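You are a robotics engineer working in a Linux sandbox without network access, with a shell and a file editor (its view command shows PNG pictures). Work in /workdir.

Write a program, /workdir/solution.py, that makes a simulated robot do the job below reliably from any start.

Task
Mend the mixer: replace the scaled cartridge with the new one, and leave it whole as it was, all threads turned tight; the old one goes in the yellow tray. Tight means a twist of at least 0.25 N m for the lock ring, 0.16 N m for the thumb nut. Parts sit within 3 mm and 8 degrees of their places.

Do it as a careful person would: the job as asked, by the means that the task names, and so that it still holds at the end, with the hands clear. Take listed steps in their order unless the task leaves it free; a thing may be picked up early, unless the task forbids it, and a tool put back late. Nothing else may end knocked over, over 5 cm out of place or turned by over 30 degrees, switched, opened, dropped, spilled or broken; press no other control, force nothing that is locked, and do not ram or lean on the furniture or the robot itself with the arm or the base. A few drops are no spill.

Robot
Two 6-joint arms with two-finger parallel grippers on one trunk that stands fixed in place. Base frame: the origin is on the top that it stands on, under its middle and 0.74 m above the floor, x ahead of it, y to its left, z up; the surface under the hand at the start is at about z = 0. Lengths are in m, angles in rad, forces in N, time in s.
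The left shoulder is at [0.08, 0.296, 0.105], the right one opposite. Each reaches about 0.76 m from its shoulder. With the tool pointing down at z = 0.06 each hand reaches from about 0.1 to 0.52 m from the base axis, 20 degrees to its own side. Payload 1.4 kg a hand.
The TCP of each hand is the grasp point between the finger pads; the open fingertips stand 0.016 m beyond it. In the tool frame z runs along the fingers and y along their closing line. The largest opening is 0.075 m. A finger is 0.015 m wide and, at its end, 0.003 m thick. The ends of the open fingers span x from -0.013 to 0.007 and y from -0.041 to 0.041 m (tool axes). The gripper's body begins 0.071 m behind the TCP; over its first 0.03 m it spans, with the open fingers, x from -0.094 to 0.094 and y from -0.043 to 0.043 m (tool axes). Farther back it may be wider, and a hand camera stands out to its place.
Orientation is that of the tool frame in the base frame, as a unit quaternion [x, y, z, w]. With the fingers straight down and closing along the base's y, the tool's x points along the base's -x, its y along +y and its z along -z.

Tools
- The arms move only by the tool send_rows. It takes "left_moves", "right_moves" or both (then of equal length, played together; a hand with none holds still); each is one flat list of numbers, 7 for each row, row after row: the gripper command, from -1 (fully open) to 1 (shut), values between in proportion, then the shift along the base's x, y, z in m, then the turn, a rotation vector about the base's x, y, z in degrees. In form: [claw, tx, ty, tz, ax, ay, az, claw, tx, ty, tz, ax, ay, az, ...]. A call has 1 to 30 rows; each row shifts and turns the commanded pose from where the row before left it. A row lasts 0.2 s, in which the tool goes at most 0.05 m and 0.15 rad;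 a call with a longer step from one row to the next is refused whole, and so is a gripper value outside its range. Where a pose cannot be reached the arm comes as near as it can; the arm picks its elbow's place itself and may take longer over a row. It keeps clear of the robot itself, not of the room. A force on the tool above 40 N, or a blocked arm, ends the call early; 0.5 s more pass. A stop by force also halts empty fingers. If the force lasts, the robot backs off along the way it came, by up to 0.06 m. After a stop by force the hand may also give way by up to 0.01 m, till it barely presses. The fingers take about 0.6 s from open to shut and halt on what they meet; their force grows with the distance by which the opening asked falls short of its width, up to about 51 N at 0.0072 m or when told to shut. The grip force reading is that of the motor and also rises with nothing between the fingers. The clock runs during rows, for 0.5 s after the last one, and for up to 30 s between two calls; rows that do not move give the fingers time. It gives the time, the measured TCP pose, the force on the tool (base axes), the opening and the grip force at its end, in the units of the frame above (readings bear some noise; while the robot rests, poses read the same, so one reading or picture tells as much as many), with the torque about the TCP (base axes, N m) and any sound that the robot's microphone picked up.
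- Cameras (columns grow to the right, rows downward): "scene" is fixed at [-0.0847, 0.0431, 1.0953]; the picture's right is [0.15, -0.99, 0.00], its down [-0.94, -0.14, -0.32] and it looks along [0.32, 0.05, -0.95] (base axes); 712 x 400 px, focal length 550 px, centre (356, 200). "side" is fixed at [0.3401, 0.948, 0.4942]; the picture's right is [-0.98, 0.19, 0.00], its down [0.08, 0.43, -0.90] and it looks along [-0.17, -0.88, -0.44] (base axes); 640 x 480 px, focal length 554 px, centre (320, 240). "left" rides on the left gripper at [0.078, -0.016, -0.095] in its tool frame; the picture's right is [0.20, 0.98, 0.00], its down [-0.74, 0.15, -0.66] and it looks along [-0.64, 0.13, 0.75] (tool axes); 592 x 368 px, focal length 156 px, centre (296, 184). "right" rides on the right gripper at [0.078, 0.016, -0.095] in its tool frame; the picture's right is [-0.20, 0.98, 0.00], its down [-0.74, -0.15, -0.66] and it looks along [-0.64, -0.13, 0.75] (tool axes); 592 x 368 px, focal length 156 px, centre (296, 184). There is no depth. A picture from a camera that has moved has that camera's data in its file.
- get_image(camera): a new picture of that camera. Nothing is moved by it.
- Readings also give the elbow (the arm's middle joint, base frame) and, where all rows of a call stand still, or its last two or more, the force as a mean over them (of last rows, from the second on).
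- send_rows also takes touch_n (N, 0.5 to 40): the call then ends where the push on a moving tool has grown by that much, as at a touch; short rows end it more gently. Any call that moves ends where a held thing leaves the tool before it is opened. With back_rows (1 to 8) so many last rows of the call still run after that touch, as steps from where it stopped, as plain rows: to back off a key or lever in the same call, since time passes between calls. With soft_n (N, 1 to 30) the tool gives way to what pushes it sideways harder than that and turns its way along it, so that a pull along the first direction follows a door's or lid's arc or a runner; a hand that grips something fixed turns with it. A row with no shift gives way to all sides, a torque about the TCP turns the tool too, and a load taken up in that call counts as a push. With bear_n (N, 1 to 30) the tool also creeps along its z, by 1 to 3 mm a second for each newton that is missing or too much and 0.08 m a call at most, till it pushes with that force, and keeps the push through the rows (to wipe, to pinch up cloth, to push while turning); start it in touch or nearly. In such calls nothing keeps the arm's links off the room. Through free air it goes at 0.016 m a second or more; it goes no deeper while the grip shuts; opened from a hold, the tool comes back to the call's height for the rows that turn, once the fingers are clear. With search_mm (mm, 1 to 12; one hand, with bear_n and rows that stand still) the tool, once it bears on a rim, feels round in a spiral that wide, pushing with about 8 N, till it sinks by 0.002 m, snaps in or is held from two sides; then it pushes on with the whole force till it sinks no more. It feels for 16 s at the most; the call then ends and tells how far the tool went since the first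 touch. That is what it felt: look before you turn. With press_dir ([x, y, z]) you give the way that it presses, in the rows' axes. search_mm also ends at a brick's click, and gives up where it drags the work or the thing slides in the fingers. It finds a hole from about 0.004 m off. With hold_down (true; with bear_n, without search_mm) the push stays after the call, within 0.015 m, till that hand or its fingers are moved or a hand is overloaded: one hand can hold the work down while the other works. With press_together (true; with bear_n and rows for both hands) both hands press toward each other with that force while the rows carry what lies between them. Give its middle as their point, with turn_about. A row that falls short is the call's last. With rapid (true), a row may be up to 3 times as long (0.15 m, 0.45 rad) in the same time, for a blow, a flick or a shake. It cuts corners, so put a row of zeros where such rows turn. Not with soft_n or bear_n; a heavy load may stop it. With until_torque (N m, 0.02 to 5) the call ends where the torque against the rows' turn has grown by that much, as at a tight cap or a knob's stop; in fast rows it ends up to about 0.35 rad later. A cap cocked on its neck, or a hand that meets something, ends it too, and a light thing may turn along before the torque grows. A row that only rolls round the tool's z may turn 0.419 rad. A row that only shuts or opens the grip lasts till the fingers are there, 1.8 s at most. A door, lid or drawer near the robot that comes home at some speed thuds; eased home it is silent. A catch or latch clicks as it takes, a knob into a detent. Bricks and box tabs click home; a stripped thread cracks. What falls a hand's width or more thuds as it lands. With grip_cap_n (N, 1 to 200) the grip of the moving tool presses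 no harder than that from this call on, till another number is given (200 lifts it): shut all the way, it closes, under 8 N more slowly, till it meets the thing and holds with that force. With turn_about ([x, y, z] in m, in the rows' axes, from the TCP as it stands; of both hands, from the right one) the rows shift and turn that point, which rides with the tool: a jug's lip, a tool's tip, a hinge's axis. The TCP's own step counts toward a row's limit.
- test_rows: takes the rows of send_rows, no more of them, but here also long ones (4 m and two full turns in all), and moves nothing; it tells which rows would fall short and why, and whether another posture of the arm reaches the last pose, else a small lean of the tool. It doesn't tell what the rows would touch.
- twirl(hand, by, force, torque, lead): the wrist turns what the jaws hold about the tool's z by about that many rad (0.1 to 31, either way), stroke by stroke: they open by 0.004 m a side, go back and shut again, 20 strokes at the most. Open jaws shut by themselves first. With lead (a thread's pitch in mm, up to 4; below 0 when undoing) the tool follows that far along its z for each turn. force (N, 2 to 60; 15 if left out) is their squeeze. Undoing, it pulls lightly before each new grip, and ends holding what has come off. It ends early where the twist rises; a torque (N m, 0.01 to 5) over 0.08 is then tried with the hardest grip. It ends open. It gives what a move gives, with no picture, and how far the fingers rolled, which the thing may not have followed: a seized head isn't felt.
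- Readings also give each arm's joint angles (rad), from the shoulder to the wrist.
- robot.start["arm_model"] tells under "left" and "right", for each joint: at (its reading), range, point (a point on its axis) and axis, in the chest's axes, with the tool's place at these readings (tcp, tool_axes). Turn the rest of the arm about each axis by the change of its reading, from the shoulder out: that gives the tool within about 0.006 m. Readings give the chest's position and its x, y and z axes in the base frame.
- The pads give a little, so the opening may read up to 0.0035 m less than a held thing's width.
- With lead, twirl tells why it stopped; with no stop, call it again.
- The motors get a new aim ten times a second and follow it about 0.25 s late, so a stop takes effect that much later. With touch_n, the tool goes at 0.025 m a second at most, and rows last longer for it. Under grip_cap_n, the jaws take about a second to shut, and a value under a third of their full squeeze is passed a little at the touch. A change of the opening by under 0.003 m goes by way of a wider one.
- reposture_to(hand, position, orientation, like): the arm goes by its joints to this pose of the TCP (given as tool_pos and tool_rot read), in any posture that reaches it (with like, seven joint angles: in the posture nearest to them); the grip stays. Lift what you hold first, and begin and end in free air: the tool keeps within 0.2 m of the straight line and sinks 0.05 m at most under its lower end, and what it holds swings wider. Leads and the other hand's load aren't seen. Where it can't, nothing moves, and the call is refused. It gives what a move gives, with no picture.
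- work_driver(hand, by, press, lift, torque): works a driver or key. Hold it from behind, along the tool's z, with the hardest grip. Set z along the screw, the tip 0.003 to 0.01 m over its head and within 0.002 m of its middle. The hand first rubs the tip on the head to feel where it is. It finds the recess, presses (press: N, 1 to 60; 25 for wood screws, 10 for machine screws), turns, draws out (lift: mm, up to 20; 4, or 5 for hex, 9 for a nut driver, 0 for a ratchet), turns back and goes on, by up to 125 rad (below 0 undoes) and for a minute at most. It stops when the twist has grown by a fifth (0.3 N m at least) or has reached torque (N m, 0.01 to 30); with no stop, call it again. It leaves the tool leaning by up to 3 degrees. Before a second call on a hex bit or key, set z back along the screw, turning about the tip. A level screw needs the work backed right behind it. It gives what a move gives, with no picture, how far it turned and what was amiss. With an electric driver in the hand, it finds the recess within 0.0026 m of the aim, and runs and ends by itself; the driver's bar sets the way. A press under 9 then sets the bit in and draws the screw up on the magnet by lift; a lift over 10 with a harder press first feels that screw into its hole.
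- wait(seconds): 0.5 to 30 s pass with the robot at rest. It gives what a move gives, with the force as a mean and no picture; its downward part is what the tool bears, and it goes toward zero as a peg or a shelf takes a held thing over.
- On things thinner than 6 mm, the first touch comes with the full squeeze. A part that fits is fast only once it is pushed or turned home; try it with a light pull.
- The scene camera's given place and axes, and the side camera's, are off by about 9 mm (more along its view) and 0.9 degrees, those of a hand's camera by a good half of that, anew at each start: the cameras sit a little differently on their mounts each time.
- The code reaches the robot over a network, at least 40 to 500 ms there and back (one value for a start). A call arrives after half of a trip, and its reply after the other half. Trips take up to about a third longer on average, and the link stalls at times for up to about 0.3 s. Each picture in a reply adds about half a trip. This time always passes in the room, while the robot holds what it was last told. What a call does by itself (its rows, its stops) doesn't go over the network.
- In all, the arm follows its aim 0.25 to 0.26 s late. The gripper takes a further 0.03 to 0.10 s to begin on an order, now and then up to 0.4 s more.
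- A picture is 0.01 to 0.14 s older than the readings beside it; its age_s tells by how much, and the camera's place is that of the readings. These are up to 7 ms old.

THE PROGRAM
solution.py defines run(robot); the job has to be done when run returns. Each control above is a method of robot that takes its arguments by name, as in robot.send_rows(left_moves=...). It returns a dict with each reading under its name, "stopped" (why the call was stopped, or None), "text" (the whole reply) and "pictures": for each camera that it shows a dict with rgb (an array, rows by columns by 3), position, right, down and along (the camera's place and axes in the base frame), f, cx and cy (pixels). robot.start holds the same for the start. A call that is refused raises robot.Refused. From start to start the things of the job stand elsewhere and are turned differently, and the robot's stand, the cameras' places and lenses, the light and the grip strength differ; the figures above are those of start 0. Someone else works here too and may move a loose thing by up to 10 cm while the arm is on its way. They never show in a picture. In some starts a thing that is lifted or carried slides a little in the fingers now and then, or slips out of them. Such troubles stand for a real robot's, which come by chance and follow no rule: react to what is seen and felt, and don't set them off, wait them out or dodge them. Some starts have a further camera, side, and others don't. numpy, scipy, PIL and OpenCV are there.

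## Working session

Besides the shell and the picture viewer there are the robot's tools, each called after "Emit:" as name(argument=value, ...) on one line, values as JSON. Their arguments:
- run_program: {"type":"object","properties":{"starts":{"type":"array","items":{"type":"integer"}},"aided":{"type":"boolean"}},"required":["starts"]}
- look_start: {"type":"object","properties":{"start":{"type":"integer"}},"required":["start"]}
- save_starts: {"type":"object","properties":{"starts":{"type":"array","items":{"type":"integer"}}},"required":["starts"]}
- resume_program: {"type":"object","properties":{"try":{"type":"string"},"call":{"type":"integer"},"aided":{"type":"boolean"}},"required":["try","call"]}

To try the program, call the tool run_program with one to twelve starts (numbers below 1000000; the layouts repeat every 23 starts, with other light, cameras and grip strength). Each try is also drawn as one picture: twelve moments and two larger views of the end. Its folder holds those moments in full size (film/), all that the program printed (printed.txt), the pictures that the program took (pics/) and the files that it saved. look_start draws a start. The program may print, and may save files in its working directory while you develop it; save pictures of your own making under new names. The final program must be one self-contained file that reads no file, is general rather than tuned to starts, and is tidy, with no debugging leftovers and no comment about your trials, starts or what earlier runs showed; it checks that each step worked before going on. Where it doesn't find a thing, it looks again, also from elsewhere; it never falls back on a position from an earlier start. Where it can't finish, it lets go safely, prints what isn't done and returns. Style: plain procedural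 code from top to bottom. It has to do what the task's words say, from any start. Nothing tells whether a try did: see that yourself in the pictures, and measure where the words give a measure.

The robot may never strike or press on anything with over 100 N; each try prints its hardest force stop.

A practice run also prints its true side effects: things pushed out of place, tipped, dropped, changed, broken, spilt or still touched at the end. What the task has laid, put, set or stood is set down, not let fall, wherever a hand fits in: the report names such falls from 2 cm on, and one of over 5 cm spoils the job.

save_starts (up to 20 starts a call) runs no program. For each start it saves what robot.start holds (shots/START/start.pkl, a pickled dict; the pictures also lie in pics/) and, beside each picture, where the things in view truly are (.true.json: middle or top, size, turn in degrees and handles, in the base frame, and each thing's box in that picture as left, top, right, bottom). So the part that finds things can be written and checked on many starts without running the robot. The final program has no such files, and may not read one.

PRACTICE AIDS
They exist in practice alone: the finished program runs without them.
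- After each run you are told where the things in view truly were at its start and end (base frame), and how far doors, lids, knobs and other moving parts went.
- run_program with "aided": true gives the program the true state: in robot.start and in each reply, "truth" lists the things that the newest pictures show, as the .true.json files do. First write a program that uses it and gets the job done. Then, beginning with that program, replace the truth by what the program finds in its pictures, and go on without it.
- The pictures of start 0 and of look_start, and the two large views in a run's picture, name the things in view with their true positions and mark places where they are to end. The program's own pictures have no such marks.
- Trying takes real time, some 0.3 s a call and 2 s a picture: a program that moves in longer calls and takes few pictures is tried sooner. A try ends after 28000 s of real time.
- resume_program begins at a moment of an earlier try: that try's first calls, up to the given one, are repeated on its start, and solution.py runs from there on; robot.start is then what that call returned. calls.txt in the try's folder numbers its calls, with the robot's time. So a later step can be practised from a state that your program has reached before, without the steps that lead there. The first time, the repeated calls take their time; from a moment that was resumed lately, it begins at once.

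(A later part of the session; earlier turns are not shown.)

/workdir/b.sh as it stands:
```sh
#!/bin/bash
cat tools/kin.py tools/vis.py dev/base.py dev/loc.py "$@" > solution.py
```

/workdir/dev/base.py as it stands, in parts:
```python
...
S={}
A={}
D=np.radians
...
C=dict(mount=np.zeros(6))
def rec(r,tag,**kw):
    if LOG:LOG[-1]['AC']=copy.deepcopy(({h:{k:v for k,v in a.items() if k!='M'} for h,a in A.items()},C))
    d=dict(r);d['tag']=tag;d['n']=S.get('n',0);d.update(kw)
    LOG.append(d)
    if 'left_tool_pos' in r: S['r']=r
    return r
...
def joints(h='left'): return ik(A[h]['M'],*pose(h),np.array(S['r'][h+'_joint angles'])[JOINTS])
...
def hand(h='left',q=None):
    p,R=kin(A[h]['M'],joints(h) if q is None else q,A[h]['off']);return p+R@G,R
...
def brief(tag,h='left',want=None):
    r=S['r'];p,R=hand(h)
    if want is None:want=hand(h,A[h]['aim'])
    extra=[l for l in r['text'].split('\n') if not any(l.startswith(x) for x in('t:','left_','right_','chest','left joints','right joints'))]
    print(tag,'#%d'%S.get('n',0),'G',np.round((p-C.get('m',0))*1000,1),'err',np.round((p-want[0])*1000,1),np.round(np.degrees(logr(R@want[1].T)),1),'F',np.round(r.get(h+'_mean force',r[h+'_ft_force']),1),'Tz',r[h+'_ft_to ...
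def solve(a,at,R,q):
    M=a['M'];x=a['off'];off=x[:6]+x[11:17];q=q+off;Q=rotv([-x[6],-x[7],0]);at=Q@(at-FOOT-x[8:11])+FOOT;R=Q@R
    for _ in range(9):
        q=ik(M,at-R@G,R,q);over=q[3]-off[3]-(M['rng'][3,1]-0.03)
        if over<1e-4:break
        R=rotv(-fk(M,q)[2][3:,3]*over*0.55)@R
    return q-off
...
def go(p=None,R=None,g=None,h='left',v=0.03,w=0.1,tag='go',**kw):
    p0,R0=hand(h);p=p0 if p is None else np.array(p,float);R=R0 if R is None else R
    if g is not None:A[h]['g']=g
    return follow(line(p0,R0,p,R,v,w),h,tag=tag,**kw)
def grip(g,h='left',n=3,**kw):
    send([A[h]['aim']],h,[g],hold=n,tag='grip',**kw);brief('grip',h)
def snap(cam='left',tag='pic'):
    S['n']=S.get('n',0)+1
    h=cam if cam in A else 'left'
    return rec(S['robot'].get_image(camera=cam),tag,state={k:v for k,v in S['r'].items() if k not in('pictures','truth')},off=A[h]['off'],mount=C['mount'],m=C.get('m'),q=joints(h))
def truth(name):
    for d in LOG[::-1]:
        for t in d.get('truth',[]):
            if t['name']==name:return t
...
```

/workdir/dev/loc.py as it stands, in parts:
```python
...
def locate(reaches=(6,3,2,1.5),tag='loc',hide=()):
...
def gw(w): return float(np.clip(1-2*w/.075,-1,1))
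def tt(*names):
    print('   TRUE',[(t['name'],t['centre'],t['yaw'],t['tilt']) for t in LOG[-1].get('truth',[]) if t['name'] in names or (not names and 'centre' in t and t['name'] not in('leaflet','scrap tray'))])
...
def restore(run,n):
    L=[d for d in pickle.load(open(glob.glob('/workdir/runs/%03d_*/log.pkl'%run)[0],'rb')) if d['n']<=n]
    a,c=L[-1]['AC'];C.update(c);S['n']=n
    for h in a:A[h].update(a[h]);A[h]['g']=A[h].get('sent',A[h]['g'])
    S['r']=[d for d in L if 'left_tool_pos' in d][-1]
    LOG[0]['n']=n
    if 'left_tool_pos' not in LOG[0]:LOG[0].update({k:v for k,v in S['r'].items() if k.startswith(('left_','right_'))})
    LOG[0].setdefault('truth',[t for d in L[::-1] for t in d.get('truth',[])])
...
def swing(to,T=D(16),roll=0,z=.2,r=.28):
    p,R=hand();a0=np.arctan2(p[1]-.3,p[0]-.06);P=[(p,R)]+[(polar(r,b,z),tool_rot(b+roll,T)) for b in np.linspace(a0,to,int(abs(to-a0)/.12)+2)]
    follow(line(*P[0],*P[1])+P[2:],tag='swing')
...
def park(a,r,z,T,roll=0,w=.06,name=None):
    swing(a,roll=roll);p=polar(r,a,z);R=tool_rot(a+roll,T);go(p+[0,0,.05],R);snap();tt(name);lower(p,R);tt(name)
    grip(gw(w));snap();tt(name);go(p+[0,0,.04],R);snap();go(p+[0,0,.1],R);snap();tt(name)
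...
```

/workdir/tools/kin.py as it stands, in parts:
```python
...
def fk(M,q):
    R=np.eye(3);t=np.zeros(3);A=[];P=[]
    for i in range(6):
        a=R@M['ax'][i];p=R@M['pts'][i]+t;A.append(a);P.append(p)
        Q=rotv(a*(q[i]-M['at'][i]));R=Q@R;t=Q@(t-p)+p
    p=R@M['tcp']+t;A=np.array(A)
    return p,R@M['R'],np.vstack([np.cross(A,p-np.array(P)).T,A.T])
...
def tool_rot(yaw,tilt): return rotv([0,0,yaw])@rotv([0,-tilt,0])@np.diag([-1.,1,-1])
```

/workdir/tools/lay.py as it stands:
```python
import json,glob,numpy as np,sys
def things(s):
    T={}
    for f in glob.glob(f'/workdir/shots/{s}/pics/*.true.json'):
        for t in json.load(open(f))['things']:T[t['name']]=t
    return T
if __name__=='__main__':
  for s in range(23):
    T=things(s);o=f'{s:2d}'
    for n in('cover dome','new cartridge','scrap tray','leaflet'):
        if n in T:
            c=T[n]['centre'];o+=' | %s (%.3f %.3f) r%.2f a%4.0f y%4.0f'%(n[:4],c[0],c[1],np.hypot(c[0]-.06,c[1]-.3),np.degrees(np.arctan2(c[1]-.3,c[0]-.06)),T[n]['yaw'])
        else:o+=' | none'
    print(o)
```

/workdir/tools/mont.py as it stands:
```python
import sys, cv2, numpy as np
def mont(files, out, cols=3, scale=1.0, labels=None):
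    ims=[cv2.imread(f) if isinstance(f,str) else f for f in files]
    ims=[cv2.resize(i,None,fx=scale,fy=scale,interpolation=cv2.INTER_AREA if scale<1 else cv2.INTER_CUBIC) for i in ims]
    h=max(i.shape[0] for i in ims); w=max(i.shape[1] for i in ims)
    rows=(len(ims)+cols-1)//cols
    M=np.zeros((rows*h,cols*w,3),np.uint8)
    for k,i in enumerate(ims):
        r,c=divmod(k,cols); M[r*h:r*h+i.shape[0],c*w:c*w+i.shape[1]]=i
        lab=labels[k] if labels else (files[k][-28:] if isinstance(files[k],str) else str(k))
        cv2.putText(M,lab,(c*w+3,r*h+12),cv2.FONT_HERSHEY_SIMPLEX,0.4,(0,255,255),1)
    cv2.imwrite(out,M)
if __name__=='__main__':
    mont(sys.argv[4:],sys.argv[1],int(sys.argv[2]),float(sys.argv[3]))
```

```bash
cd /workdir && cat dev/loc.py dev/e9.py tools/crop.py tools/V.py tools/ana.py
```

```text
from scipy.optimize import least_squares
MOUNT_P=np.array([.078,-.016,-.0951]);MOUNT_R=rotv(np.radians([-34.335,-27.945,74.696]))
FP=np.array([-4.83,7.06,-0.07,2.68,-27.35,6.84,0.59,7.45,-54.47,7.,2.7,19.7,-10.02])*1e-3
def finger(w,p=FP):
    lv=[np.array([[x,y,z] for x in q[:2] for y in q[2:4]]) for q,z in zip([p[0:4],p[4:8],p[8:12]],[.013,p[12]-.003,-.043])]
    return [np.vstack(lv[k:k+2])*[1,s,1]+[0,s*w/2,0] for s in(1,-1) for k in(0,1)]
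PLATE=box((-.0498,.0552),(-.085,.085),(.002,.024),.0074)
OCC=[lathe((.030,.018),(.028,.11),(.018,.125)),lathe((.017,.12),(.017,.162)),box((-.082,0),(-.012,.012),(.136,.148)),box((-.1,0),(-.014,.014),(.05,.082)),box((-.013,.013),(-.108,-.088),(0,.004)),box((-.013,.013),(.088,.108),(0,.004))]
def fit_mount(views):
    x=np.zeros(6)
    for reach in(14,10,6,3,2,1.5):
        ms=[]
        for c,w in views:
            m=match(moved(c,x,c['p']),finger(w),edge_dark,reach,step=1.5);X=np.vstack(finger(w));ok=(X[m[0]]*(1-m[2])+X[m[1]]*m[2])[:,2]>-.033;ms.append([q[ok] for q in m])
        f=lambda x:np.r_[np.concatenate([misfit(moved(c,x,c['p']),finger(w),m) for (c,w),m in zip(views,ms)])/(.1+.1*reach),x[:3]/.004,x[3:]/.005]
        x=least_squares(f,x,loss='cauchy',f_scale=1.5,x_scale=.01).x
    return x
def toolcam(pic): 
    return moved(dict(cam_of(pic),p=MOUNT_P,R=MOUNT_R),C['mount'],MOUNT_P)
def posed(c,q,x):
    p,R=kin(A['left']['M'],q,x);return dict(c,p=p+R@c['p'],R=R@c['R']),p,R
def locate(reaches=(6,3,2,1.5),tag='loc',hide=()):
    a=A['left'];c=toolcam(snap(tag=tag)['pictures']['left']);q=joints();m0=C['m'];g0=hand()[0]
    x=x0=np.r_[a['off'][:11],np.zeros(6)];P=np.diag(SD**2);P[:11,:11]=a['P'][:11,:11];W=np.linalg.inv(np.linalg.cholesky(P))
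    for reach in reaches:
        cam,p,R=posed(c,q,x);occ=[o+m0 for o in OCC]+[F@R.T+p for F in finger(width())+list(hide)]
        m=match(cam,[PLATE+m0],edge_white,reach,occ)
        f=lambda x:np.r_[soft(misfit(posed(c,q,x)[0],[PLATE+m0],m)/(.2+.1*reach)),W@(x-x0)]
        o=least_squares(f,x,x_scale=.01,ftol=1e-4);x=o.x
    a['off']=LOG[-1]['off']=x;a['P']=np.linalg.inv(o.jac.T@o.jac)
    print('locate #%d'%S['n'],np.round(x[:11]*1000).astype(int),np.round(x[11:]*1000).astype(int),len(m[0]),'G',np.round((hand()[0]-m0)*1000,1),'d',np.round((hand()[0]-g0)*1000,1))
def soft(r): return np.sign(r)*1.5*np.sqrt(np.log1p((r/1.5)**2))
def gw(w): return float(np.clip(1-2*w/.075,-1,1))
def tt(*names):
    print('   TRUE',[(t['name'],t['centre'],t['yaw'],t['tilt']) for t in LOG[-1].get('truth',[]) if t['name'] in names or (not names and 'centre' in t and t['name'] not in('leaflet','scrap tray'))])
def setup():
    m=np.array(truth('cover dome')['centre']);m[2]=0;C['m']=m;C['az']=az=np.arctan2(m[1]-.3,m[0]-.06)
    p,R=hand();go([p[0]-.04,p[1],.2],tool_rot(0,D(18)))
    go(m+[-.03,0,.2],tool_rot(az,D(13)));views=[]
    for g in(-1,.2):
        grip(g);views.append((dict(cam_of(snap()['pictures']['left']),p=MOUNT_P,R=MOUNT_R),width()))
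    C['mount']=fit_mount(views);print('mount',C['mount']*1000);grip(-1)
    locate((20,14,8,4,2,1.5))
    for da,roll,r in((-.5,.6,.3),(0,0,.33),(.6,-.7,.26),(0,.9,.25),(0,-.6,.3)):
        go(polar(r,az+da,.2),tool_rot(az+da+roll,D(18)));locate((10,6,3,2,1.5))
    go(m+[0,0,.19],tool_rot(az,D(14)));locate()
def restore(run,n):
    L=[d for d in pickle.load(open(glob.glob('/workdir/runs/%03d_*/log.pkl'%run)[0],'rb')) if d['n']<=n]
    a,c=L[-1]['AC'];C.update(c);S['n']=n
    for h in a:A[h].update(a[h]);A[h]['g']=A[h].get('sent',A[h]['g'])
    S['r']=[d for d in L if 'left_tool_pos' in d][-1]
    LOG[0]['n']=n
    if 'left_tool_pos' not in LOG[0]:LOG[0].update({k:v for k,v in S['r'].items() if k.startswith(('left_','right_'))})
    LOG[0].setdefault('truth',[t for d in L[::-1] for t in d.get('truth',[])])
def arc(g,yaw0,yaw1,tilt,dz=0,w=.12,tag='arc',**kw):
    n=int(abs(yaw1-yaw0)/w)+1
    return follow([(g+[0,0,dz*t],tool_rot(yaw0+(yaw1-yaw0)*t,tilt)) for t in np.arange(1,n+1)/n],tag=tag,**kw)
def polar(r,a,z): return np.array([.06+r*np.cos(a),.3+r*np.sin(a),z])
def swing(to,T=D(16),roll=0,z=.2,r=.28):
    p,R=hand();a0=np.arctan2(p[1]-.3,p[0]-.06);P=[(p,R)]+[(polar(r,b,z),tool_rot(b+roll,T)) for b in np.linspace(a0,to,int(abs(to-a0)/.12)+2)]
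    follow(line(*P[0],*P[1])+P[2:],tag='swing')
def lower(to,R,most=.02,tag='low'):
    go(to+[0,0,.008],R,v=.015);z=to[2]-.002
    while z>to[2]-most:
        a=A['left'];send([solve(a,np.r_[to[:2],z+t],R,joints())+BAND*[0,1,1,-1,0,0] for t in(.003,0)],tag=tag);brief(tag+' %.1f'%(z*1000))
        if hand()[0][2]>z+.0045:break
        z-=.004
    send([joints()+BAND*[0,.5,.5,-.5,0,0]],tag='relax');brief('relax')
def park(a,r,z,T,roll=0,w=.06,name=None):
    swing(a,roll=roll);p=polar(r,a,z);R=tool_rot(a+roll,T);go(p+[0,0,.05],R);snap();tt(name);lower(p,R);tt(name)
    grip(gw(w));snap();tt(name);go(p+[0,0,.04],R);snap();go(p+[0,0,.1],R);snap();tt(name)
def views():
    m=C['m'];az=C['az']
    for z,roll,T in((.19,0,14),(.16,0,5),(.17,-1.2,12),(.17,1.2,12)):
        go(m+[0,0,z+.01*(z==.16 and C.get('top',0)>.15)],tool_rot(az+roll,D(T)),g=-1);locate()
    snap('side');go(m+[0,0,.19],tool_rot(az,D(14)));tt()
def main(robot):
    restore(16,311);m=C['m'];az=C['az']
    N='limit collar';T=D(8);R=tool_rot(az,T);g=m+[.002,0,.115]
    go(g+[0,0,.03],R,g=gw(.05));locate();go(g,R,v=.008);locate();grip(1,grip_cap_n=25);locate();tt(N)
    for z in(.008,.016,.03,.06):go(g+[0,0,z],R,v=.005);tt(N)
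    locate();snap('side');tt()
    park(D(100),.22,.002,T,roll=0,name=N,w=.06)
    for roll in(-1.4,1.4):go(polar(.22,D(100),.03),tool_rot(D(100)+roll,0),g=-1);snap()
    go(polar(.26,D(100),.04),tool_rot(D(100),D(25)));snap()
    go(polar(.22,D(100),.12),tool_rot(D(100),0))
    swing(az);go(m+[0,0,.19],tool_rot(az,D(14)));locate()
    for z,roll,T in((.14,0,0),(.13,-1.4,0),(.13,1.4,0),(.13,1.95,0)):
        go(m+[0,0,z],tool_rot(az+roll,D(T)),g=-1);locate()
    snap('side')
    N='lock ring';g=m+[.002,0,.097];H=D(60);T=0
    go(m+[0,0,.13],tool_rot(az-H,0));go(g,tool_rot(az-H,0),g=gw(.066),v=.008);locate()
    grip(1,grip_cap_n=200);tt(N);y=az-H
    for k in range(5):
        arc(g,y,y+D(2),T);y+=D(2);tt(N)
    arc(g,y,az+H,T);locate();tt(N)
    for k in range(30):
        z=hand()[0][2];go(g+[0,0,.010],tool_rot(az+H,T),tag='pull')
        if hand()[0][2]-z>.005:break
        go(g,tool_rot(az+H,T),tag='relax',quiet=True);grip(gw(.066));arc(g,az+H,az-H,T,tag='back')
        grip(1,grip_cap_n=25)
        arc(g,az-H,az+H,T,tag='turn');tt(N)
    locate();snap('side');tt()
import sys;sys.path.insert(0,'/workdir/tools')
from mont import *
import glob
# usage: crop.py out cols run name:x:y:s ...   (s = half size; each tile 520 px)
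out,cols,run=sys.argv[1],int(sys.argv[2]),int(sys.argv[3]);P=glob.glob('/workdir/runs/%03d_*/pics/'%run)[0];T=[];lab=[]
for a in sys.argv[4:]:
    n,*r=a.split(':');im=cv2.imread(glob.glob(P+n+'*.png')[0])
    if r:
        x,y,s=map(int,r);im=cv2.getRectSubPix(im,(2*s,2*s),(x,y));im=cv2.resize(im,(480,480),interpolation=cv2.INTER_CUBIC)
    T.append(im);lab.append(a)
mont(T,out,cols,1,lab)
import sys;sys.path.insert(0,'/workdir/tools')
from ana import *
from mont import mont
import json
exec(open('/workdir/tools/vis.py').read())
from scipy.optimize import least_squares
def bundle(V,p,sp,rematch,res,reaches,its=3,verbose=True):
    """V views with 'x'; res(v,p,x)->(data residual in sigma, prior residual)"""
    p0=p.copy();n=len(p)
    for reach in reaches:
        for v in V:rematch(v,p,reach)
        for it in range(its):
            A=np.diag(1/sp**2);B=(p-p0)/sp**2;keep=[];allr=[]
            for v in V:
                f=lambda p,x:np.concatenate(res(v,p,x,reach))
                r0,r1=res(v,p,v['x'],reach);r=np.r_[r0,r1];w=np.r_[1/(1+(r0/1.5)**2),np.ones(len(r1))];allr.append(r0)
                Jp=np.array([f(p+1e-6*e,v['x'])-r for e in np.eye(n)]).T/1e-6;Jx=np.array([f(p,v['x']+1e-6*e)-r for e in np.eye(len(v['x']))]).T/1e-6
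                Hi=np.linalg.inv(Jx.T*w@Jx);C=Jx.T*w@Jp;g=Jx.T*w@r;v['cov']=Hi;v['r']=r0
                A+=Jp.T*w@Jp-C.T@Hi@C;B+=Jp.T*w@r-C.T@Hi@g;keep.append((Hi,C,g))
            dp=-np.linalg.solve(A,B);p=p+dp
            for v,(Hi,C,g) in zip(V,keep):v['x']=v['x']-Hi@(g+C@dp)
        r=np.concatenate(allr)
        if verbose:print(reach,np.round(p*1000,2),len(r),'mad',round(np.median(np.abs(r))*1.48,2))
    print('sd',np.round(np.sqrt(np.diag(np.linalg.inv(A)))*1000,2))
    return p
MOUNT_P=np.array([.078,-.016,-.0951]);MOUNT_R=rotv(np.radians([-34.335,-27.945,74.696]))
import sys,pickle;sys.path.insert(0,'/workdir/tools')
from kin import *
np.set_printoptions(precision=3,suppress=True,linewidth=200)
def load(run):
    import glob
    return pickle.load(open(glob.glob(f'/workdir/runs/{run:03d}_*/log.pkl')[0],'rb'))
```

```bash
cd /workdir && ls runs/017_start20/pics | grep png | tr '\n' ' ' && python3 tools/crop.py v/a.png 3 17 373_left:296:150:90 374_side:340:260:90 382_left 384_left 386_left 388_left 392_left 394_left
```

```text
363_left.png 365_left.png 367_left.png 373_left.png 374_side.png 377_left.png 382_left.png 384_left.png 386_left.png 388_left.png 392_left.png 394_left.png 398_left.png 400_left.png 402_left.png 404_left.png 407_left.png 408_side.png 412_left.png 420_left.png 480_left.png 481_side.png 
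```

View /workdir/v/a.png

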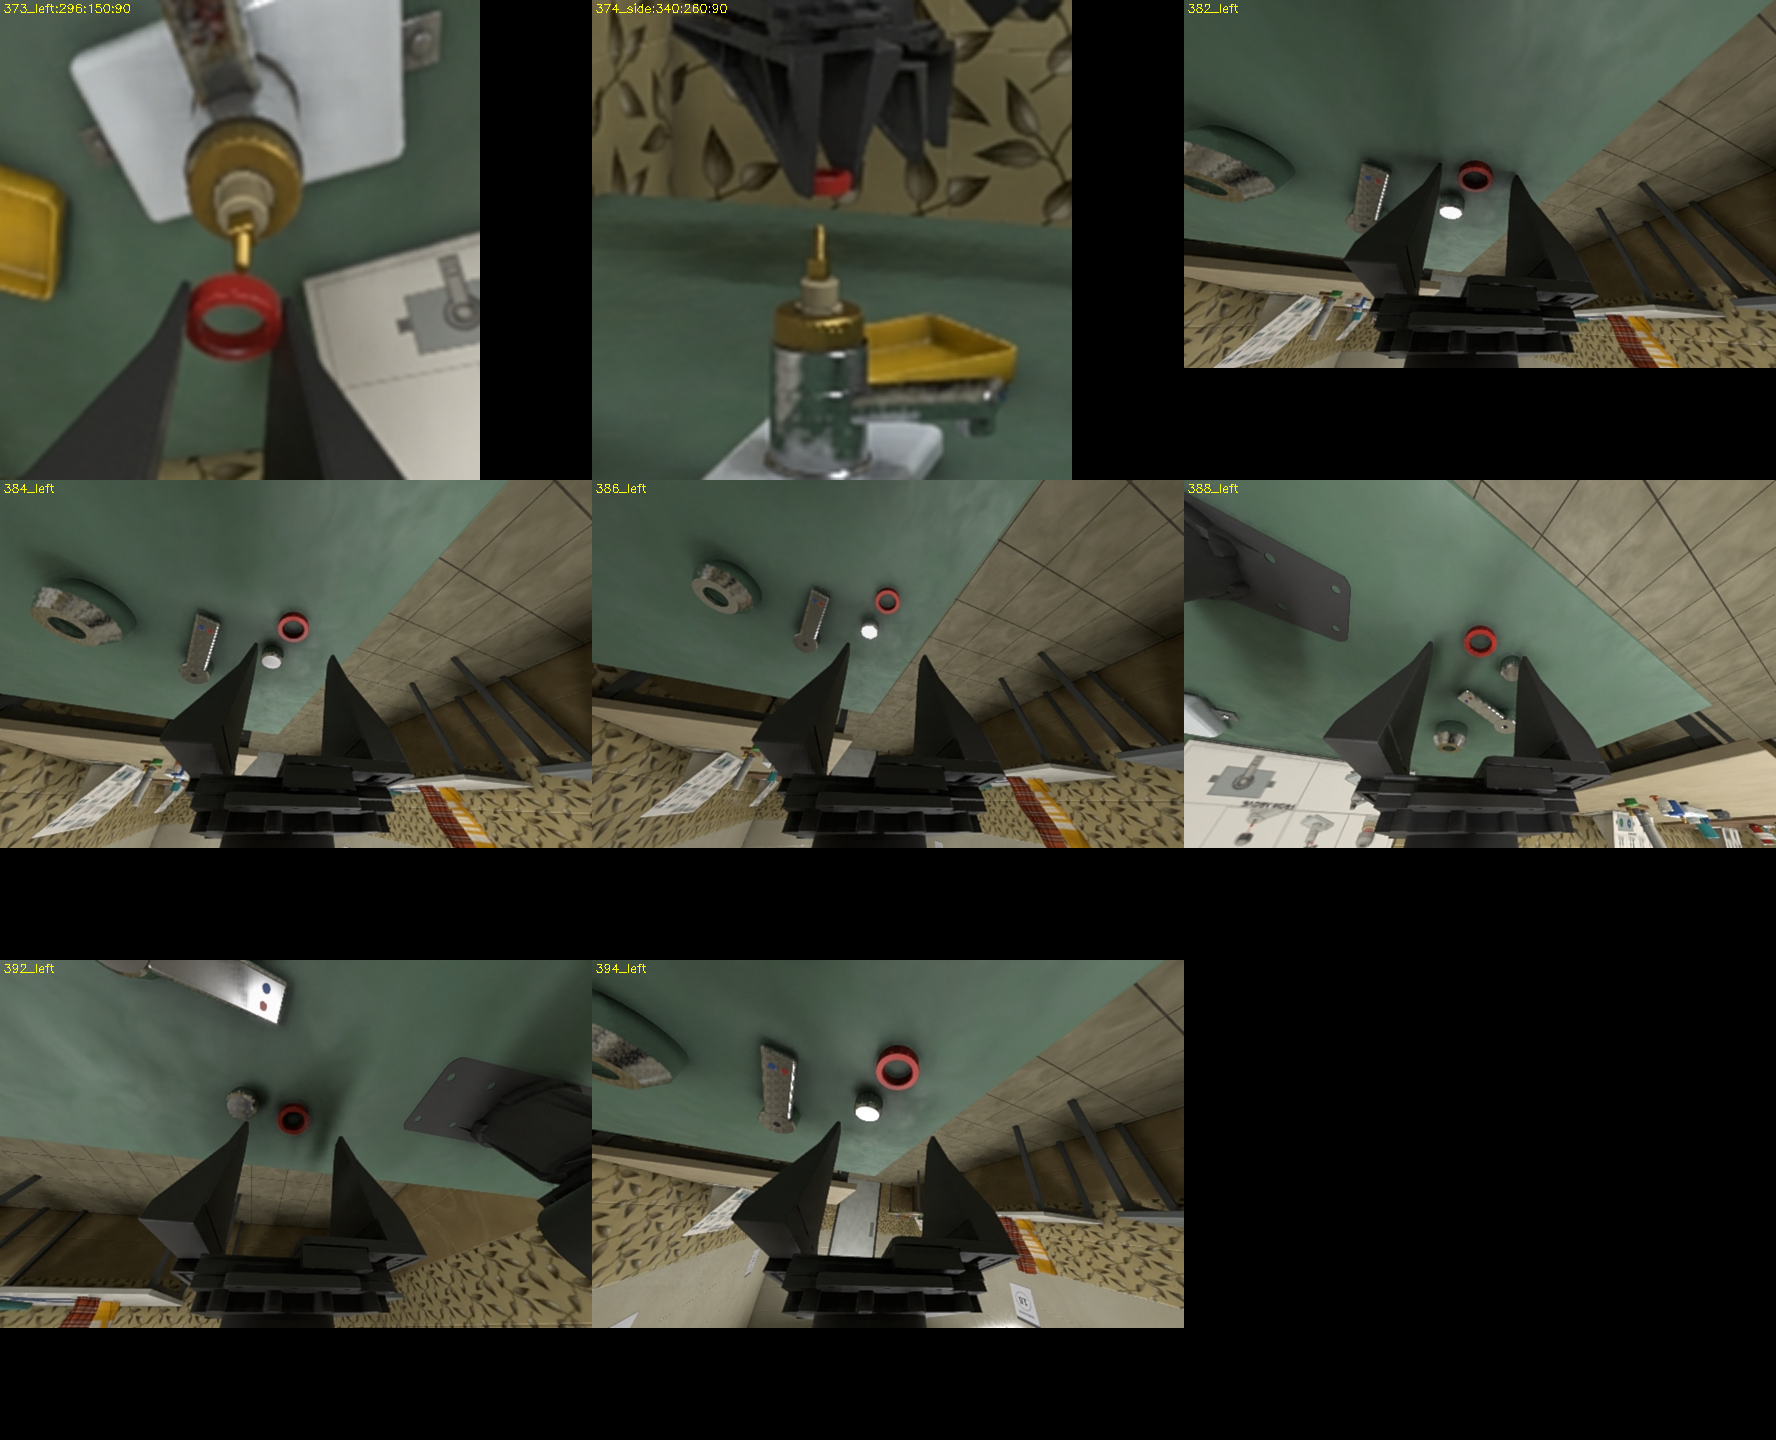

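```bash
cd /workdir && python3 tools/crop.py v/a.png 4 17 394_left:305:108:35 388_left:296:162:30 392_left:293:160:30 384_left:293:147:30 400_left:296:135:60 402_left:296:135:60 404_left:296:135:60 407_left:296:135:60 408_side:340:280:50 412_left:296:135:70 480_left:296:135:70 481_side:340:280:60
```

```text
(no output)
```

View /workdir/v/a.png

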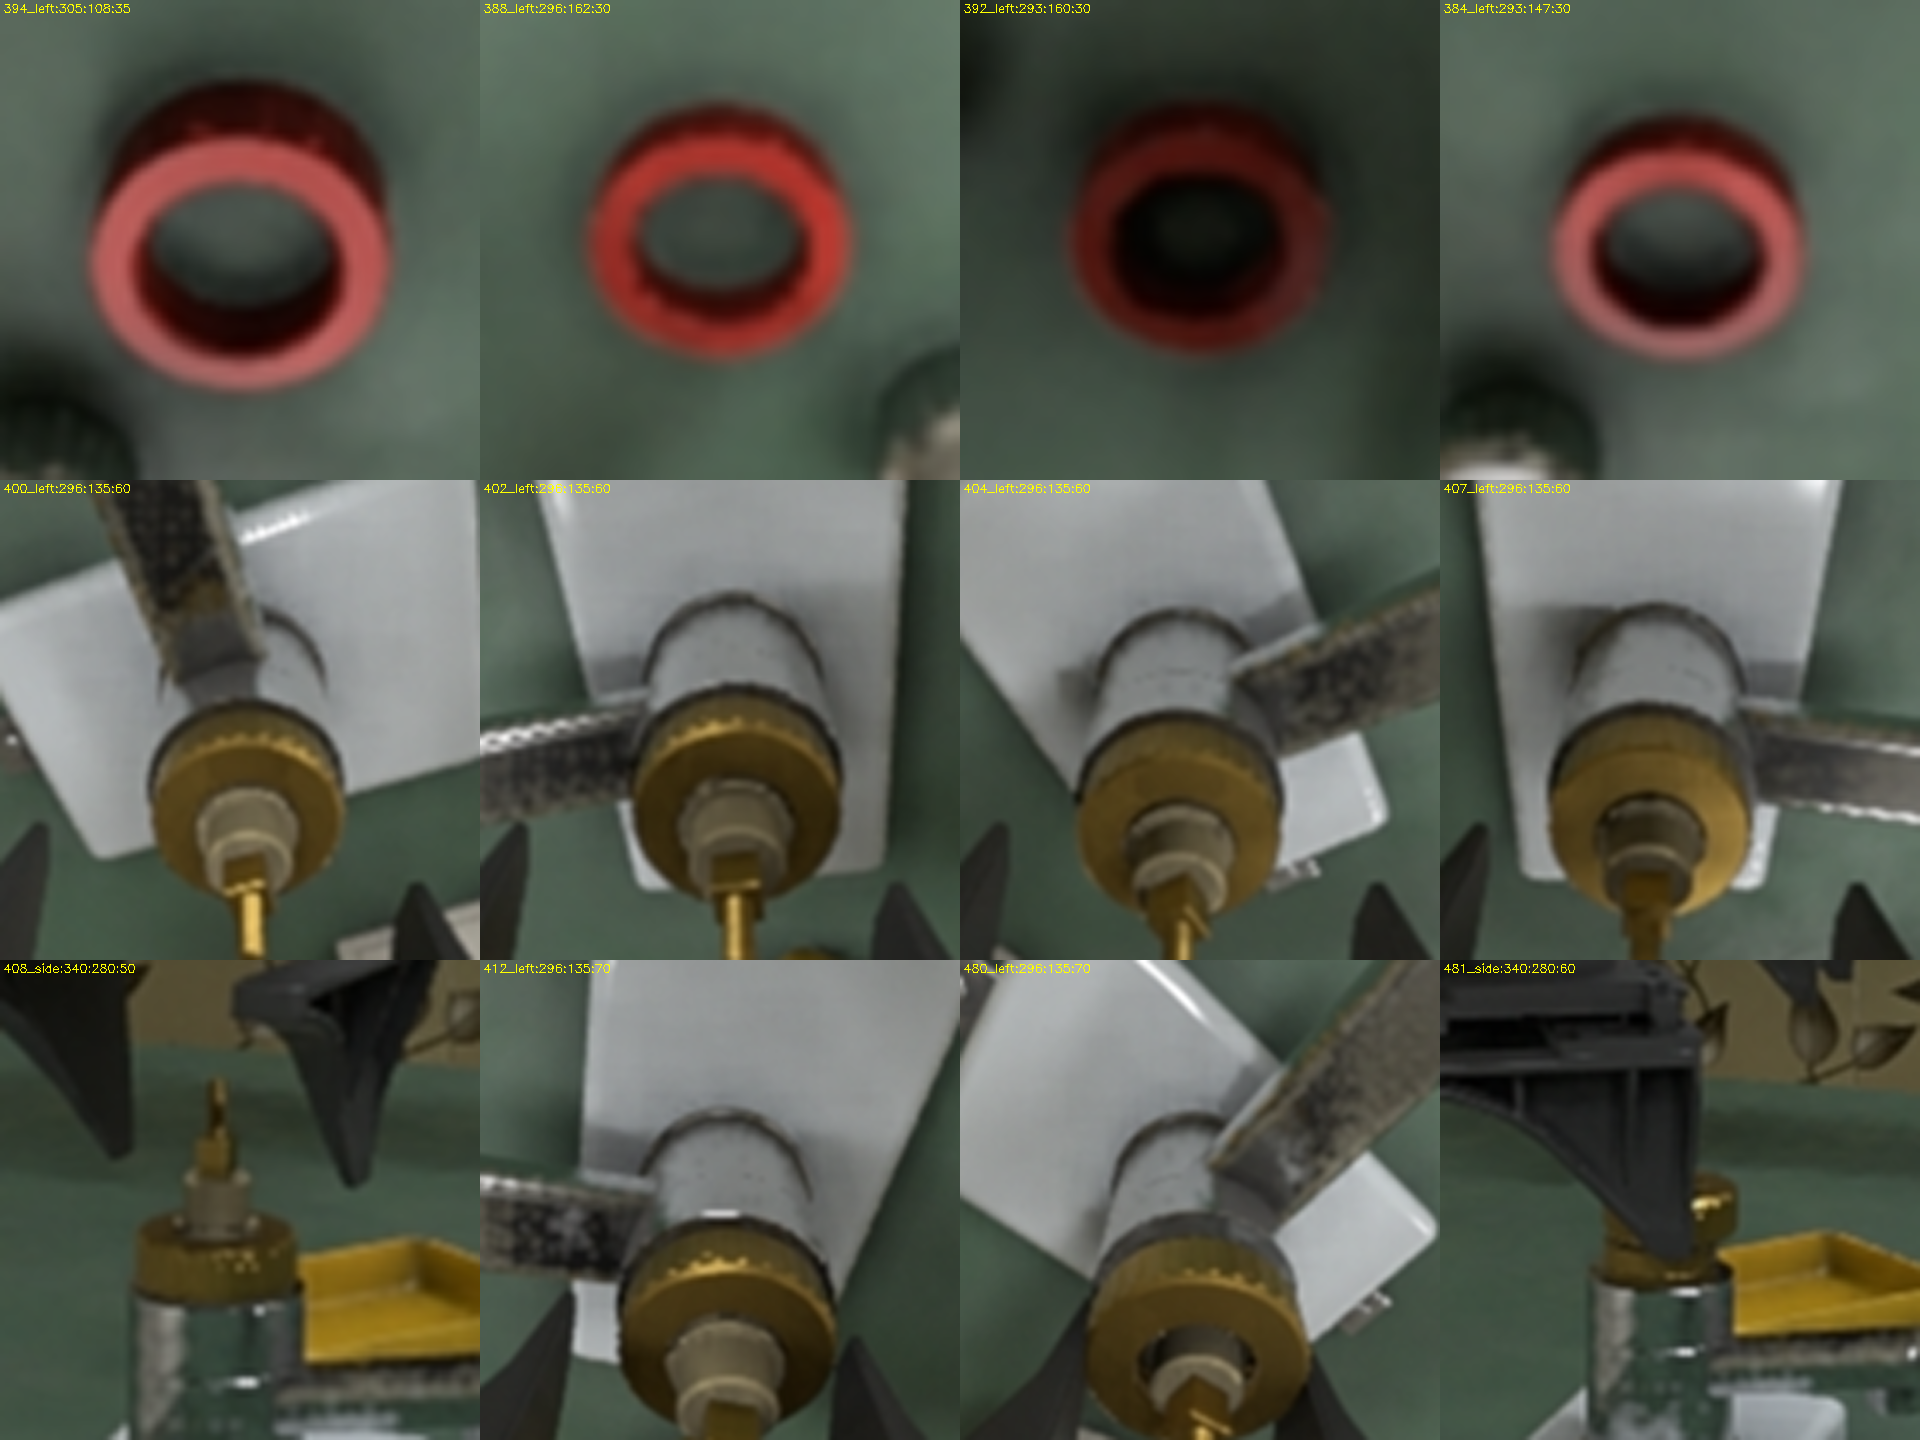

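```bash
cd /workdir
cat > dev/e10.py <<'E'
def repost(p,R,h='left'):
    a=A[h];q=solve(a,p,R,joints(h));P,Q,_=fk(a['M'],q)
    r=S['robot'].reposture_to(hand=h,position=[float(x) for x in P],orientation=[float(x) for x in Rot.from_matrix(Q).as_quat()],like=[float(x) for x in np.insert(q,2,0)])
    S['n']+=1;rec(r,'repost');a['aim']=q;brief('repost');print('  aim-q',(q-joints())*1000)
def main(robot):
    restore(17,424);m=C['m'];az=C['az'];N='lock ring'
    p,R=hand();print(p-m)
    for z in(.12,.135,.155):
        go(np.r_[m[:2]+[.002,0],z],R,v=.008);tt(N)
    R=tool_rot(az+D(60),D(12));go(m+[0,0,.185],R,v=.01);tt(N)
    go(m+[0,0,.19],tool_rot(az,D(14)));locate()
    repost(m+[-.01,0,.2],tool_rot(az,D(16)))
    for d in([.02,0,-.01],[0,.02,0],[-.02,0,0],[0,-.02,0],[0,0,0]):go(m+[0,0,.19]+d,tool_rot(az,D(14)))
    locate();snap('side');tt()
    park(D(62),.2,.005,0,name=N,w=.07)
    swing(az);go(m+[0,0,.19],tool_rot(az,D(14)));locate()
    for z,roll,T in((.14,0,0),(.13,-1.4,0),(.13,1.4,0)):
        go(m+[0,0,z],tool_rot(az+roll,D(T)),g=-1);locate()
    snap('side');N='scaled cartridge';tt(N)
    R=tool_rot(0,0);g=m+[.001,0,.115]
    go(g+[0,0,.02],R,g=gw(.04));go(g,R,v=.008);locate();grip(1,grip_cap_n=30);locate();tt(N)
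    for z in(.004,.008,.016,.025,.04):go(g+[0,0,z],R,v=.005);tt(N)
    locate();snap('side');tt()
    t=np.array(truth('scrap tray')['centre']);print(truth('scrap tray'),truth('new cartridge'))
    go(m+[0,0,.19],tool_rot(0,D(12)));locate()
E
./b.sh dev/e10.py; python3 tools/lay.py | sed -n '1p;21,23p'
```

```text
 0 | cove (0.240 0.200) r0.21 a -29 y -90 | new  (0.136 0.072) r0.24 a -72 y  43 | scra (0.350 0.030) r0.40 a -43 y-160 | leaf (0.476 0.382) r0.42 a  11 y -74
20 | cove (0.340 0.150) r0.32 a -28 y -90 | new  (0.191 -0.061) r0.38 a -70 y -66 | scra (0.356 -0.067) r0.47 a -51 y-129 | leaf (0.569 0.373) r0.51 a   8 y -86
21 | cove (0.240 0.100) r0.27 a -48 y -90 | new  (0.200 -0.112) r0.44 a -71 y -21 | scra (0.367 -0.223) r0.61 a -60 y -64 | leaf (0.448 0.475) r0.43 a  24 y -88
22 | cove (0.240 0.100) r0.27 a -48 y -90 | new  (0.234 -0.081) r0.42 a -65 y -74 | scra (0.361 -0.145) r0.54 a -56 y -54 | leaf (0.408 0.455) r0.38 a  24 y -84
```

Emit:
resume_program(try="runs/017_start20", call=424, aided=true)

```text
start 20: the program ran to its end; ended at 854 s after 52 calls; force stops 0; side effects: mt old is still touched; picture: runs/018_start20/film.png
truly, at the start (base frame, m): new cartridge middle [0.191, -0.061, 0.043], turned -66.0 degrees; mixer handle middle [0.308, 0.15, 0.136], turned -90.0 degrees; cover dome middle [0.34, 0.15, 0.109], turned -90.0 degrees; thumb nut middle [0.34, 0.15, 0.154], turned -90.0 degrees; yellow tray top [0.356, -0.067, 0.004], turned -129.0 degrees; leaflet middle [0.569, 0.373, 0.133], turned -86.0 degrees; scrap tray middle [0.356, -0.067, 0.013], turned -129.0 degrees
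truly, at the end (base frame, m): new cartridge middle [0.191, -0.061, 0.043], turned -66.0 degrees; limit collar middle [0.02, 0.511, 0.005], turned 39.0 degrees; mixer handle middle [0.106, 0.579, 0.007], turned -10.0 degrees; lock ring middle [0.34, 0.15, 0.105], turned 146.0 degrees; cover dome middle [0.197, 0.562, 0.017], turned -3.0 degrees; thumb nut middle [0.029, 0.557, 0.008], turned 38.0 degrees; scaled cartridge middle [0.339, 0.15, 0.117], turned -88.0 degrees; yellow tray top [0.356, -0.067, 0.004], turned -129.0 degrees; scrap tray middle [0.356, -0.067, 0.013], turned -129.0 degrees; leaflet middle [0.569, 0.373, 0.133], turned -86.0 degrees
.4 135.2] err [-0.6  0.4  0.2] [-0.1 -0.2  0.6] F [-7.1  4.  -4.4] Tz 0.06 w 0.0397 0.1  
go #464 G [ -1.3   1.4 115.3] err [-2.3  1.4  0.3] [0.2 0.5 0.1] F [ 6.8 -2.2  3.8] Tz 0.08 w 0.0397 0.0  
locate #465 [   5   20    6  -37    2 -112   -5  -24   -4   -3    1] [-5  0  0  0  2  0] 97 G [ -0.2   2.6 115.2] d [ 1.2  1.1 -0. ]
grip #466 G [  0.8   0.6 115.2] err [ 0.9  1.8 -0.2] [0.4 0.4 0.8] F [ 5.9 -2.   3.8] Tz 0.04 w 0.0187 30.0  
locate #467 [   5   21    6  -37    2 -112   -5  -24   -4   -3    1] [-4  0  0 -1  2 -1] 98 G [  0.9   0.2 115.1] d [ 0.  -0.5 -0.1]
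   TRUE [('scaled cartridge', [0.339, 0.15, 0.113], -89.0, 0)]
go #468 G [ -0.2   1.4 118.5] err [-1.2  1.4 -0.5] [-0.   0.2  0.1] F [-5.9  3.2 -4. ] Tz 0.05 w 0.0187 29.5  
   TRUE [('scaled cartridge', [0.339, 0.151, 0.116], -89.0, 0)]
go #469 G [ -0.    1.3 118.9] err [-1.   1.3 -4.1] [0.2 0.8 0.1] F [-8.2  4.  -7.1] Tz -0.03 w 0.0187 29.0  
   TRUE [('scaled cartridge', [0.339, 0.15, 0.117], -89.0, 1)]
go #470 G [ -0.5   1.3 119.6] err [ -1.5   1.3 -11.4] [ 0.7  1.2 -0.1] F [-10.3   5.2 -15.9] Tz -0.02 w 0.0187 29.4  
   TRUE [('scaled cartridge', [0.339, 0.15, 0.117], -89.0, 1)]
go #471 G [ -0.6   0.9 120. ] err [ -1.6   0.9 -20. ] [ 0.5  1.2 -0.1] F [ -7.6   4.5 -17.6] Tz 0.0 w 0.0187 29.6  
   TRUE [('scaled cartridge', [0.339, 0.15, 0.117], -89.0, 1)]
go #472 G [ -0.5   1.3 120.9] err [ -1.5   1.3 -34.1] [ 0.5  1.1 -0.1] F [ -1.4   1.4 -20.2] Tz -0.02 w 0.0187 29.8  
   TRUE [('scaled cartridge', [0.339, 0.15, 0.117], -89.0, 0)]
locate #473 [   5   23    3  -36    2 -111   -5  -24   -4   -2    1] [-4  3  1 -7  3 -1] 94 G [  0.8   1.  119.5] d [ 1.3 -0.3 -1.4]
   TRUE [('new cartridge', [0.191, -0.061, 0.043], -66.0, 0), ('mixer handle', [0.106, 0.579, 0.007], -10.0, 11), ('lock ring', [0.34, 0.15, 0.105], 146.0, 0), ('cover dome', [0.197, 0.562, 0.017], -3.0, 0), ('thumb nut', [0.029, 0.557, 0.008], 38.0, 0), ('scaled cartridge', [0.339, 0.15, 0.117], -89.0, 0)]
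{'name': 'scrap tray', 'centre': [0.356, -0.067, 0.013], 'size': [0.13, 0.1, 0.025], 'yaw': -129.0, 'tilt': 0, 'foot_top_z': [0.0, 0.025]} {'name': 'new cartridge', 'centre': [0.191, -0.061, 0.043], 'size': [0.034, 0.037, 0.086], 'yaw': -66.0, 'tilt': 0, 'foot_top_z': [0.0, 0.086]}
go #475 G [  1.4   2.2 121.8] err [  1.4   2.2 -68.2] [ 4.5 10.1 -0.1] F [  4.9  -0.  -32.5] Tz -0.09 w 0.0191 31.4  
locate #476 [   6   28   -1  -36    3 -110   -6  -25   -5   -2    1] [-1  5  3 -7  2 -1] 90 G [  0.7   1.4 120.4] d [-0.6 -0.8 -1.3]
```

```bash
cd /workdir && head -30 runs/018_start20/printed.txt | cut -c1-260; tail -22 runs/017_start20/printed.txt | cut -c1-220
```

```text
[0.0012 0.0003 0.1052]
go #425 G [-22.2 -35.4 112.5] err [-24.2 -35.4  -7.5] [-8.1  8.2 31.9] F [ -7.9  -9.2 -14.1] Tz -0.29 w 0.001 24.3  
   TRUE [('lock ring', [0.34, 0.15, 0.105], 149.0, 0)]
STOP go #426 G [-23.  -35.4 116.2] err [0. 0. 0.] [0. 0. 0.] F [ -7.5  -5.8 -19.3] Tz -0.11 w 0.001 23.7  ['left hand out of reach, approached as far as the arm can: row 9 (row 9: joint 4 at its end (1 is at the shoulder); short by 0.004 m and 0.035 rad)']
go #426 G [-23.  -35.4 116.2] err [-25.  -35.4 -18.8] [-7.7  9.7 31.7] F [ -7.5  -5.8 -19.3] Tz -0.11 w 0.001 23.7  ['left hand out of reach, approached as far as the arm can: row 9 (row 9: joint 4 at its end (1 is at the shoulder); short by 0.004 m and 0.035 
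   TRUE [('lock ring', [0.34, 0.15, 0.105], 146.0, 0)]
STOP go #427 G [-24.7 -34.  116.2] err [0. 0. 0.] [0. 0. 0.] F [ -8.1  -7.7 -19.9] Tz -0.18 w 0.001 24.1  ['left hand out of reach, approached as far as the arm can: row 1 (row 1: joint 4 at its end (1 is at the shoulder); short by 0.005 m and 0.035 rad)']
go #427 G [-24.7 -34.  116.2] err [-26.7 -34.  -38.8] [-7.6  9.3 29. ] F [ -8.1  -7.7 -19.9] Tz -0.18 w 0.001 24.1  ['left hand out of reach, approached as far as the arm can: row 1 (row 1: joint 4 at its end (1 is at the shoulder); short by 0.005 m and 0.035 
   TRUE [('lock ring', [0.34, 0.15, 0.105], 146.0, 0)]
STOP go #428 G [-25.4 -32.7 115.4] err [0. 0. 0.] [0. 0. 0.] F [ -8.8  -6.6 -21.2] Tz -0.19 w 0.001 24.2  ['left hand out of reach, approached as far as the arm can: row 1 (row 1: joint 4 at its end (1 is at the shoulder); short by 0.006 m and 0.035 rad)']
go #428 G [-25.4 -32.7 115.4] err [-25.4 -32.7 -69.6] [-15.3  17.6  23.5] F [ -8.8  -6.6 -21.2] Tz -0.19 w 0.001 24.2  ['left hand out of reach, approached as far as the arm can: row 1 (row 1: joint 4 at its end (1 is at the shoulder); short by 0.006 m and 0.0
   TRUE [('lock ring', [0.34, 0.15, 0.105], 146.0, 0)]
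STOP go #429 G [-12.7   9.8 181.5] err [0. 0. 0.] [0. 0. 0.] F [-0.3  0.1  2. ] Tz -0.03 w 0.0 39.3 stopped in row 10 (left hand): the held thing left the tool; the commanded pose is now the measured one ['stopped in row 10 (left hand): the held thing left the
go #429 G [-12.7   9.8 181.5] err [-12.7   9.8  -8.5] [-3.4  5.8 42.8] F [-0.3  0.1  2. ] Tz -0.03 w 0.0 39.3 stopped in row 10 (left hand): the held thing left the tool; the commanded pose is now the measured one ['stopped in row 10 (left hand): the held thin
locate #430 [   5   20    6  -36    2 -112   -5  -24   -4   -3    0] [ -7   3   2  -2 -10  13] 90 G [-13.6   8.1 180.3] d [-0.9 -1.7 -1.1]
repost #431 G [-15.6   2.6 189.8] err [ -5.6   2.6 -10.2] [0.4 3.1 5.7] F [ 1.   0.7 -2.4] Tz 0.03 w 0.0 39.5  
  aim-q [  8.9211 -14.8929 -21.7819 -15.0825  -5.0185 -92.1412]
go #432 G [ 19.3   0.7 177.1] err [-0.7  0.7 -2.9] [0.1 0.2 0.1] F [-6.4  1.6 -5.6] Tz 0.04 w 0.0 40.1  
go #433 G [ -1.3  20.1 188.8] err [-1.3  0.1 -1.2] [ 0.2 -0.1 -0. ] F [ 3.8 -3.   3.5] Tz 0.06 w 0.0 38.8  
go #434 G [-21.3   0.6 188.9] err [-1.3  0.6 -1.1] [-0.1  0.2 -0.2] F [ 5.6 -1.8  4. ] Tz -0.04 w 0.0 39.0  
go #435 G [ -0.5 -20.1 188.4] err [-0.5 -0.1 -1.6] [0.2 0.5 0.1] F [-5.3  3.9 -6.3] Tz -0.05 w 0.0 39.2  
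go #436 G [  0.1  -0.2 188.6] err [ 0.1 -0.2 -1.4] [0.2 0.4 0.3] F [ 5.1 -4.2  5. ] Tz 0.08 w 0.0 39.1  
locate #437 [   5   20    6  -36    2 -112   -5  -24   -4   -3    0] [ 1  0  0 -1  1 -2] 109 G [ -0.   -0.2 190.1] d [-0.1 -0.   1.4]
   TRUE [('new cartridge', [0.191, -0.061, 0.043], -66.0, 0), ('mixer handle', [0.106, 0.579, 0.007], -10.0, 11), ('lock ring', [0.34, 0.15, 0.105], 146.0, 0), ('cover dome', [0.197, 0.562, 0.017], -3.0, 0), ('thumb nut', [0.029, 0.557, 0.008], 38.0, 0), ('sca
swing #439 G [-151.2  395.1  197.3] err [-2.6 -2.1 -2.7] [-0.4  0.8  0.3] F [2.7 3.9 3.8] Tz -0.03 w 0.0 39.8  
go #440 G [-187.   325.1   54.9] err [-0.9 -1.5 -0.1] [-0.4  0.2  0.1] F [ 0.2 -0.5  2.5] Tz -0.01 w 0.0 39.1  
   TRUE [('lock ring', [0.34, 0.15, 0.105], 146.0, 0)]
go #442 G [-186.5  325.5   11.8] err [-0.4 -1.1 -1.2] [-0.4  0.2  0.1] F [0.1 0.4 2.6] Tz -0.02 w 0.0 38.7  
low 3.0 #443 G [-186.3  325.4    2.4] err [1.8 2.5 5.2] [ 0.5 -0.4  0. ] F [-0.4  0.7  2.5] Tz 0.0 w 0.0 39.3  
low -1.0 #444 G [-186.8  325.8    1.2] err [1.3 3.  8. ] [ 0.6 -0.3  0. ] F [0.4 0.8 6.3] Tz 0.04 w 0.0 39.5  
pull #404 G [ 3.   2.1 97. ] err [  1.    2.1 -10. ] [ 0.2 -0.1 -4.6] F [ -5.3   3.9 -11.3] Tz -0.05 w 0.0469 24.1  
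grip #406 G [ 1.8 -0.1 95.1] err [ 0.4 -0.3 -2.2] [-0.1  0.2 -4.5] F [ 4.3 -1.4  1.8] Tz -0.01 w 0.0664 0.0  
back #407 G [-2.8 -2.5 93.9] err [-4.8 -2.5 -3.1] [ 0.8  1.3 -3.9] F [ 6.4 -2.9  2.4] Tz 0.05 w 0.0664 0.0  
grip #408 G [ 1.1 -3.6 94.4] err [ 1.4 -1.3 -2.3] [ 1.1  0.2 -3.7] F [ 6.9 -3.7  2.6] Tz 0.11 w 0.0475 23.7  
turn #409 G [ 4.8  2.8 94.7] err [ 2.8  2.8 -2.3] [ 0.3 -0.5 -5. ] F [ 7.1 -2.   2.7] Tz -0.13 w 0.0475 23.9  
   TRUE [('lock ring', [0.34, 0.15, 0.105], 106.0, 0)]
pull #410 G [ 3.1  2.8 95.8] err [  1.1   2.8 -11.2] [ 0.4  0.  -4.4] F [ -5.4   2.8 -11.3] Tz -0.07 w 0.0475 23.8  
grip #412 G [ 2.5 -1.4 95.2] err [ 1.1 -1.7 -2.1] [-0.2  0.3 -4.6] F [ 6.  -2.   2.4] Tz -0.08 w 0.0665 0.2  
back #413 G [-2.3 -2.  93.5] err [-4.3 -2.  -3.5] [ 0.6  1.1 -3.7] F [ 6.4 -3.2  2.1] Tz 0.08 w 0.0665 0.0  
grip #414 G [ 1.  -3.5 93. ] err [ 1.3 -1.2 -3.6] [ 1.5  0.2 -3.6] F [ 6.5 -3.2  1.9] Tz 0.25 w 0.053 26.6  
STOP turn #415 G [33.1  0.3 93.4] err [0. 0. 0.] [0. 0. 0.] F [-2.1  2.6 -1.7] Tz 0.03 w 0.0098 0.0 stopped in row 16 (left hand): the held thing left the tool; the commanded pose is now the measured one ['stopped in row
turn #415 G [33.1  0.3 93.4] err [31.1  0.3 -3.6] [  1.5  -6.5 -33.6] F [-2.1  2.6 -1.7] Tz 0.03 w 0.0098 0.0 stopped in row 16 (left hand): the held thing left the tool; the commanded pose is now the measured one ['stop
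   TRUE [('lock ring', [0.34, 0.15, 0.105], 107.0, 0)]
pull #416 G [31.   3.2 95. ] err [ 29.    3.2 -12. ] [ 1.2 -4.8 -3.6] F [12.  -1.5 -1.3] Tz -0.11 w 0.0003 38.7  
grip #418 G [-1.7 -2.5 96.1] err [ 4.2 -1.7 -1.8] [-0.2 -0.3 -4.1] F [ 7.3 -0.8  2.5] Tz 0.0 w 0.0659 0.1  
back #419 G [-1.5 -3.7 94.9] err [-3.5 -3.7 -2.1] [ 0.5  0.9 -4. ] F [ 6.1 -3.1  2.2] Tz 0.04 w 0.0659 0.1  
grip #420 G [ 0.9 -4.  94.9] err [ 1.1 -1.7 -1.8] [ 1.2 -0.1 -3.9] F [ 5.9 -2.6  2.1] Tz 0.07 w 0.0473 22.1  
turn #421 G [ 4.3  2.4 95.6] err [ 2.3  2.4 -1.4] [ 0.4 -0.4 -4.7] F [ 7.6 -2.   3.6] Tz -0.06 w 0.0472 21.7  
   TRUE [('lock ring', [0.34, 0.15, 0.106], -57.0, 0)]
pull #422 G [  0.1  -0.  105.3] err [-1.9 -0.  -1.7] [-0.2  0.5 -4. ] F [-2.8  1.1 -4.5] Tz -0.04 w 0.0472 21.5  
locate #423 [   5   19    4  -36    2 -112   -4  -22   -4   -2    1] [-4  1  0 -3  3 -1] 67 G [  1.2   0.3 105.2] d [ 1.   0.4 -0.1]
   TRUE [('new cartridge', [0.191, -0.061, 0.043], -66.0, 0), ('mixer handle', [0.106, 0.579, 0.007], -10.0, 11), ('lock ring', [0.337, 0.148, 0.115], -57.0, 1), ('cover dome', [0.197, 0.562, 0.017], -3.0, 0), ('thumb nu
```

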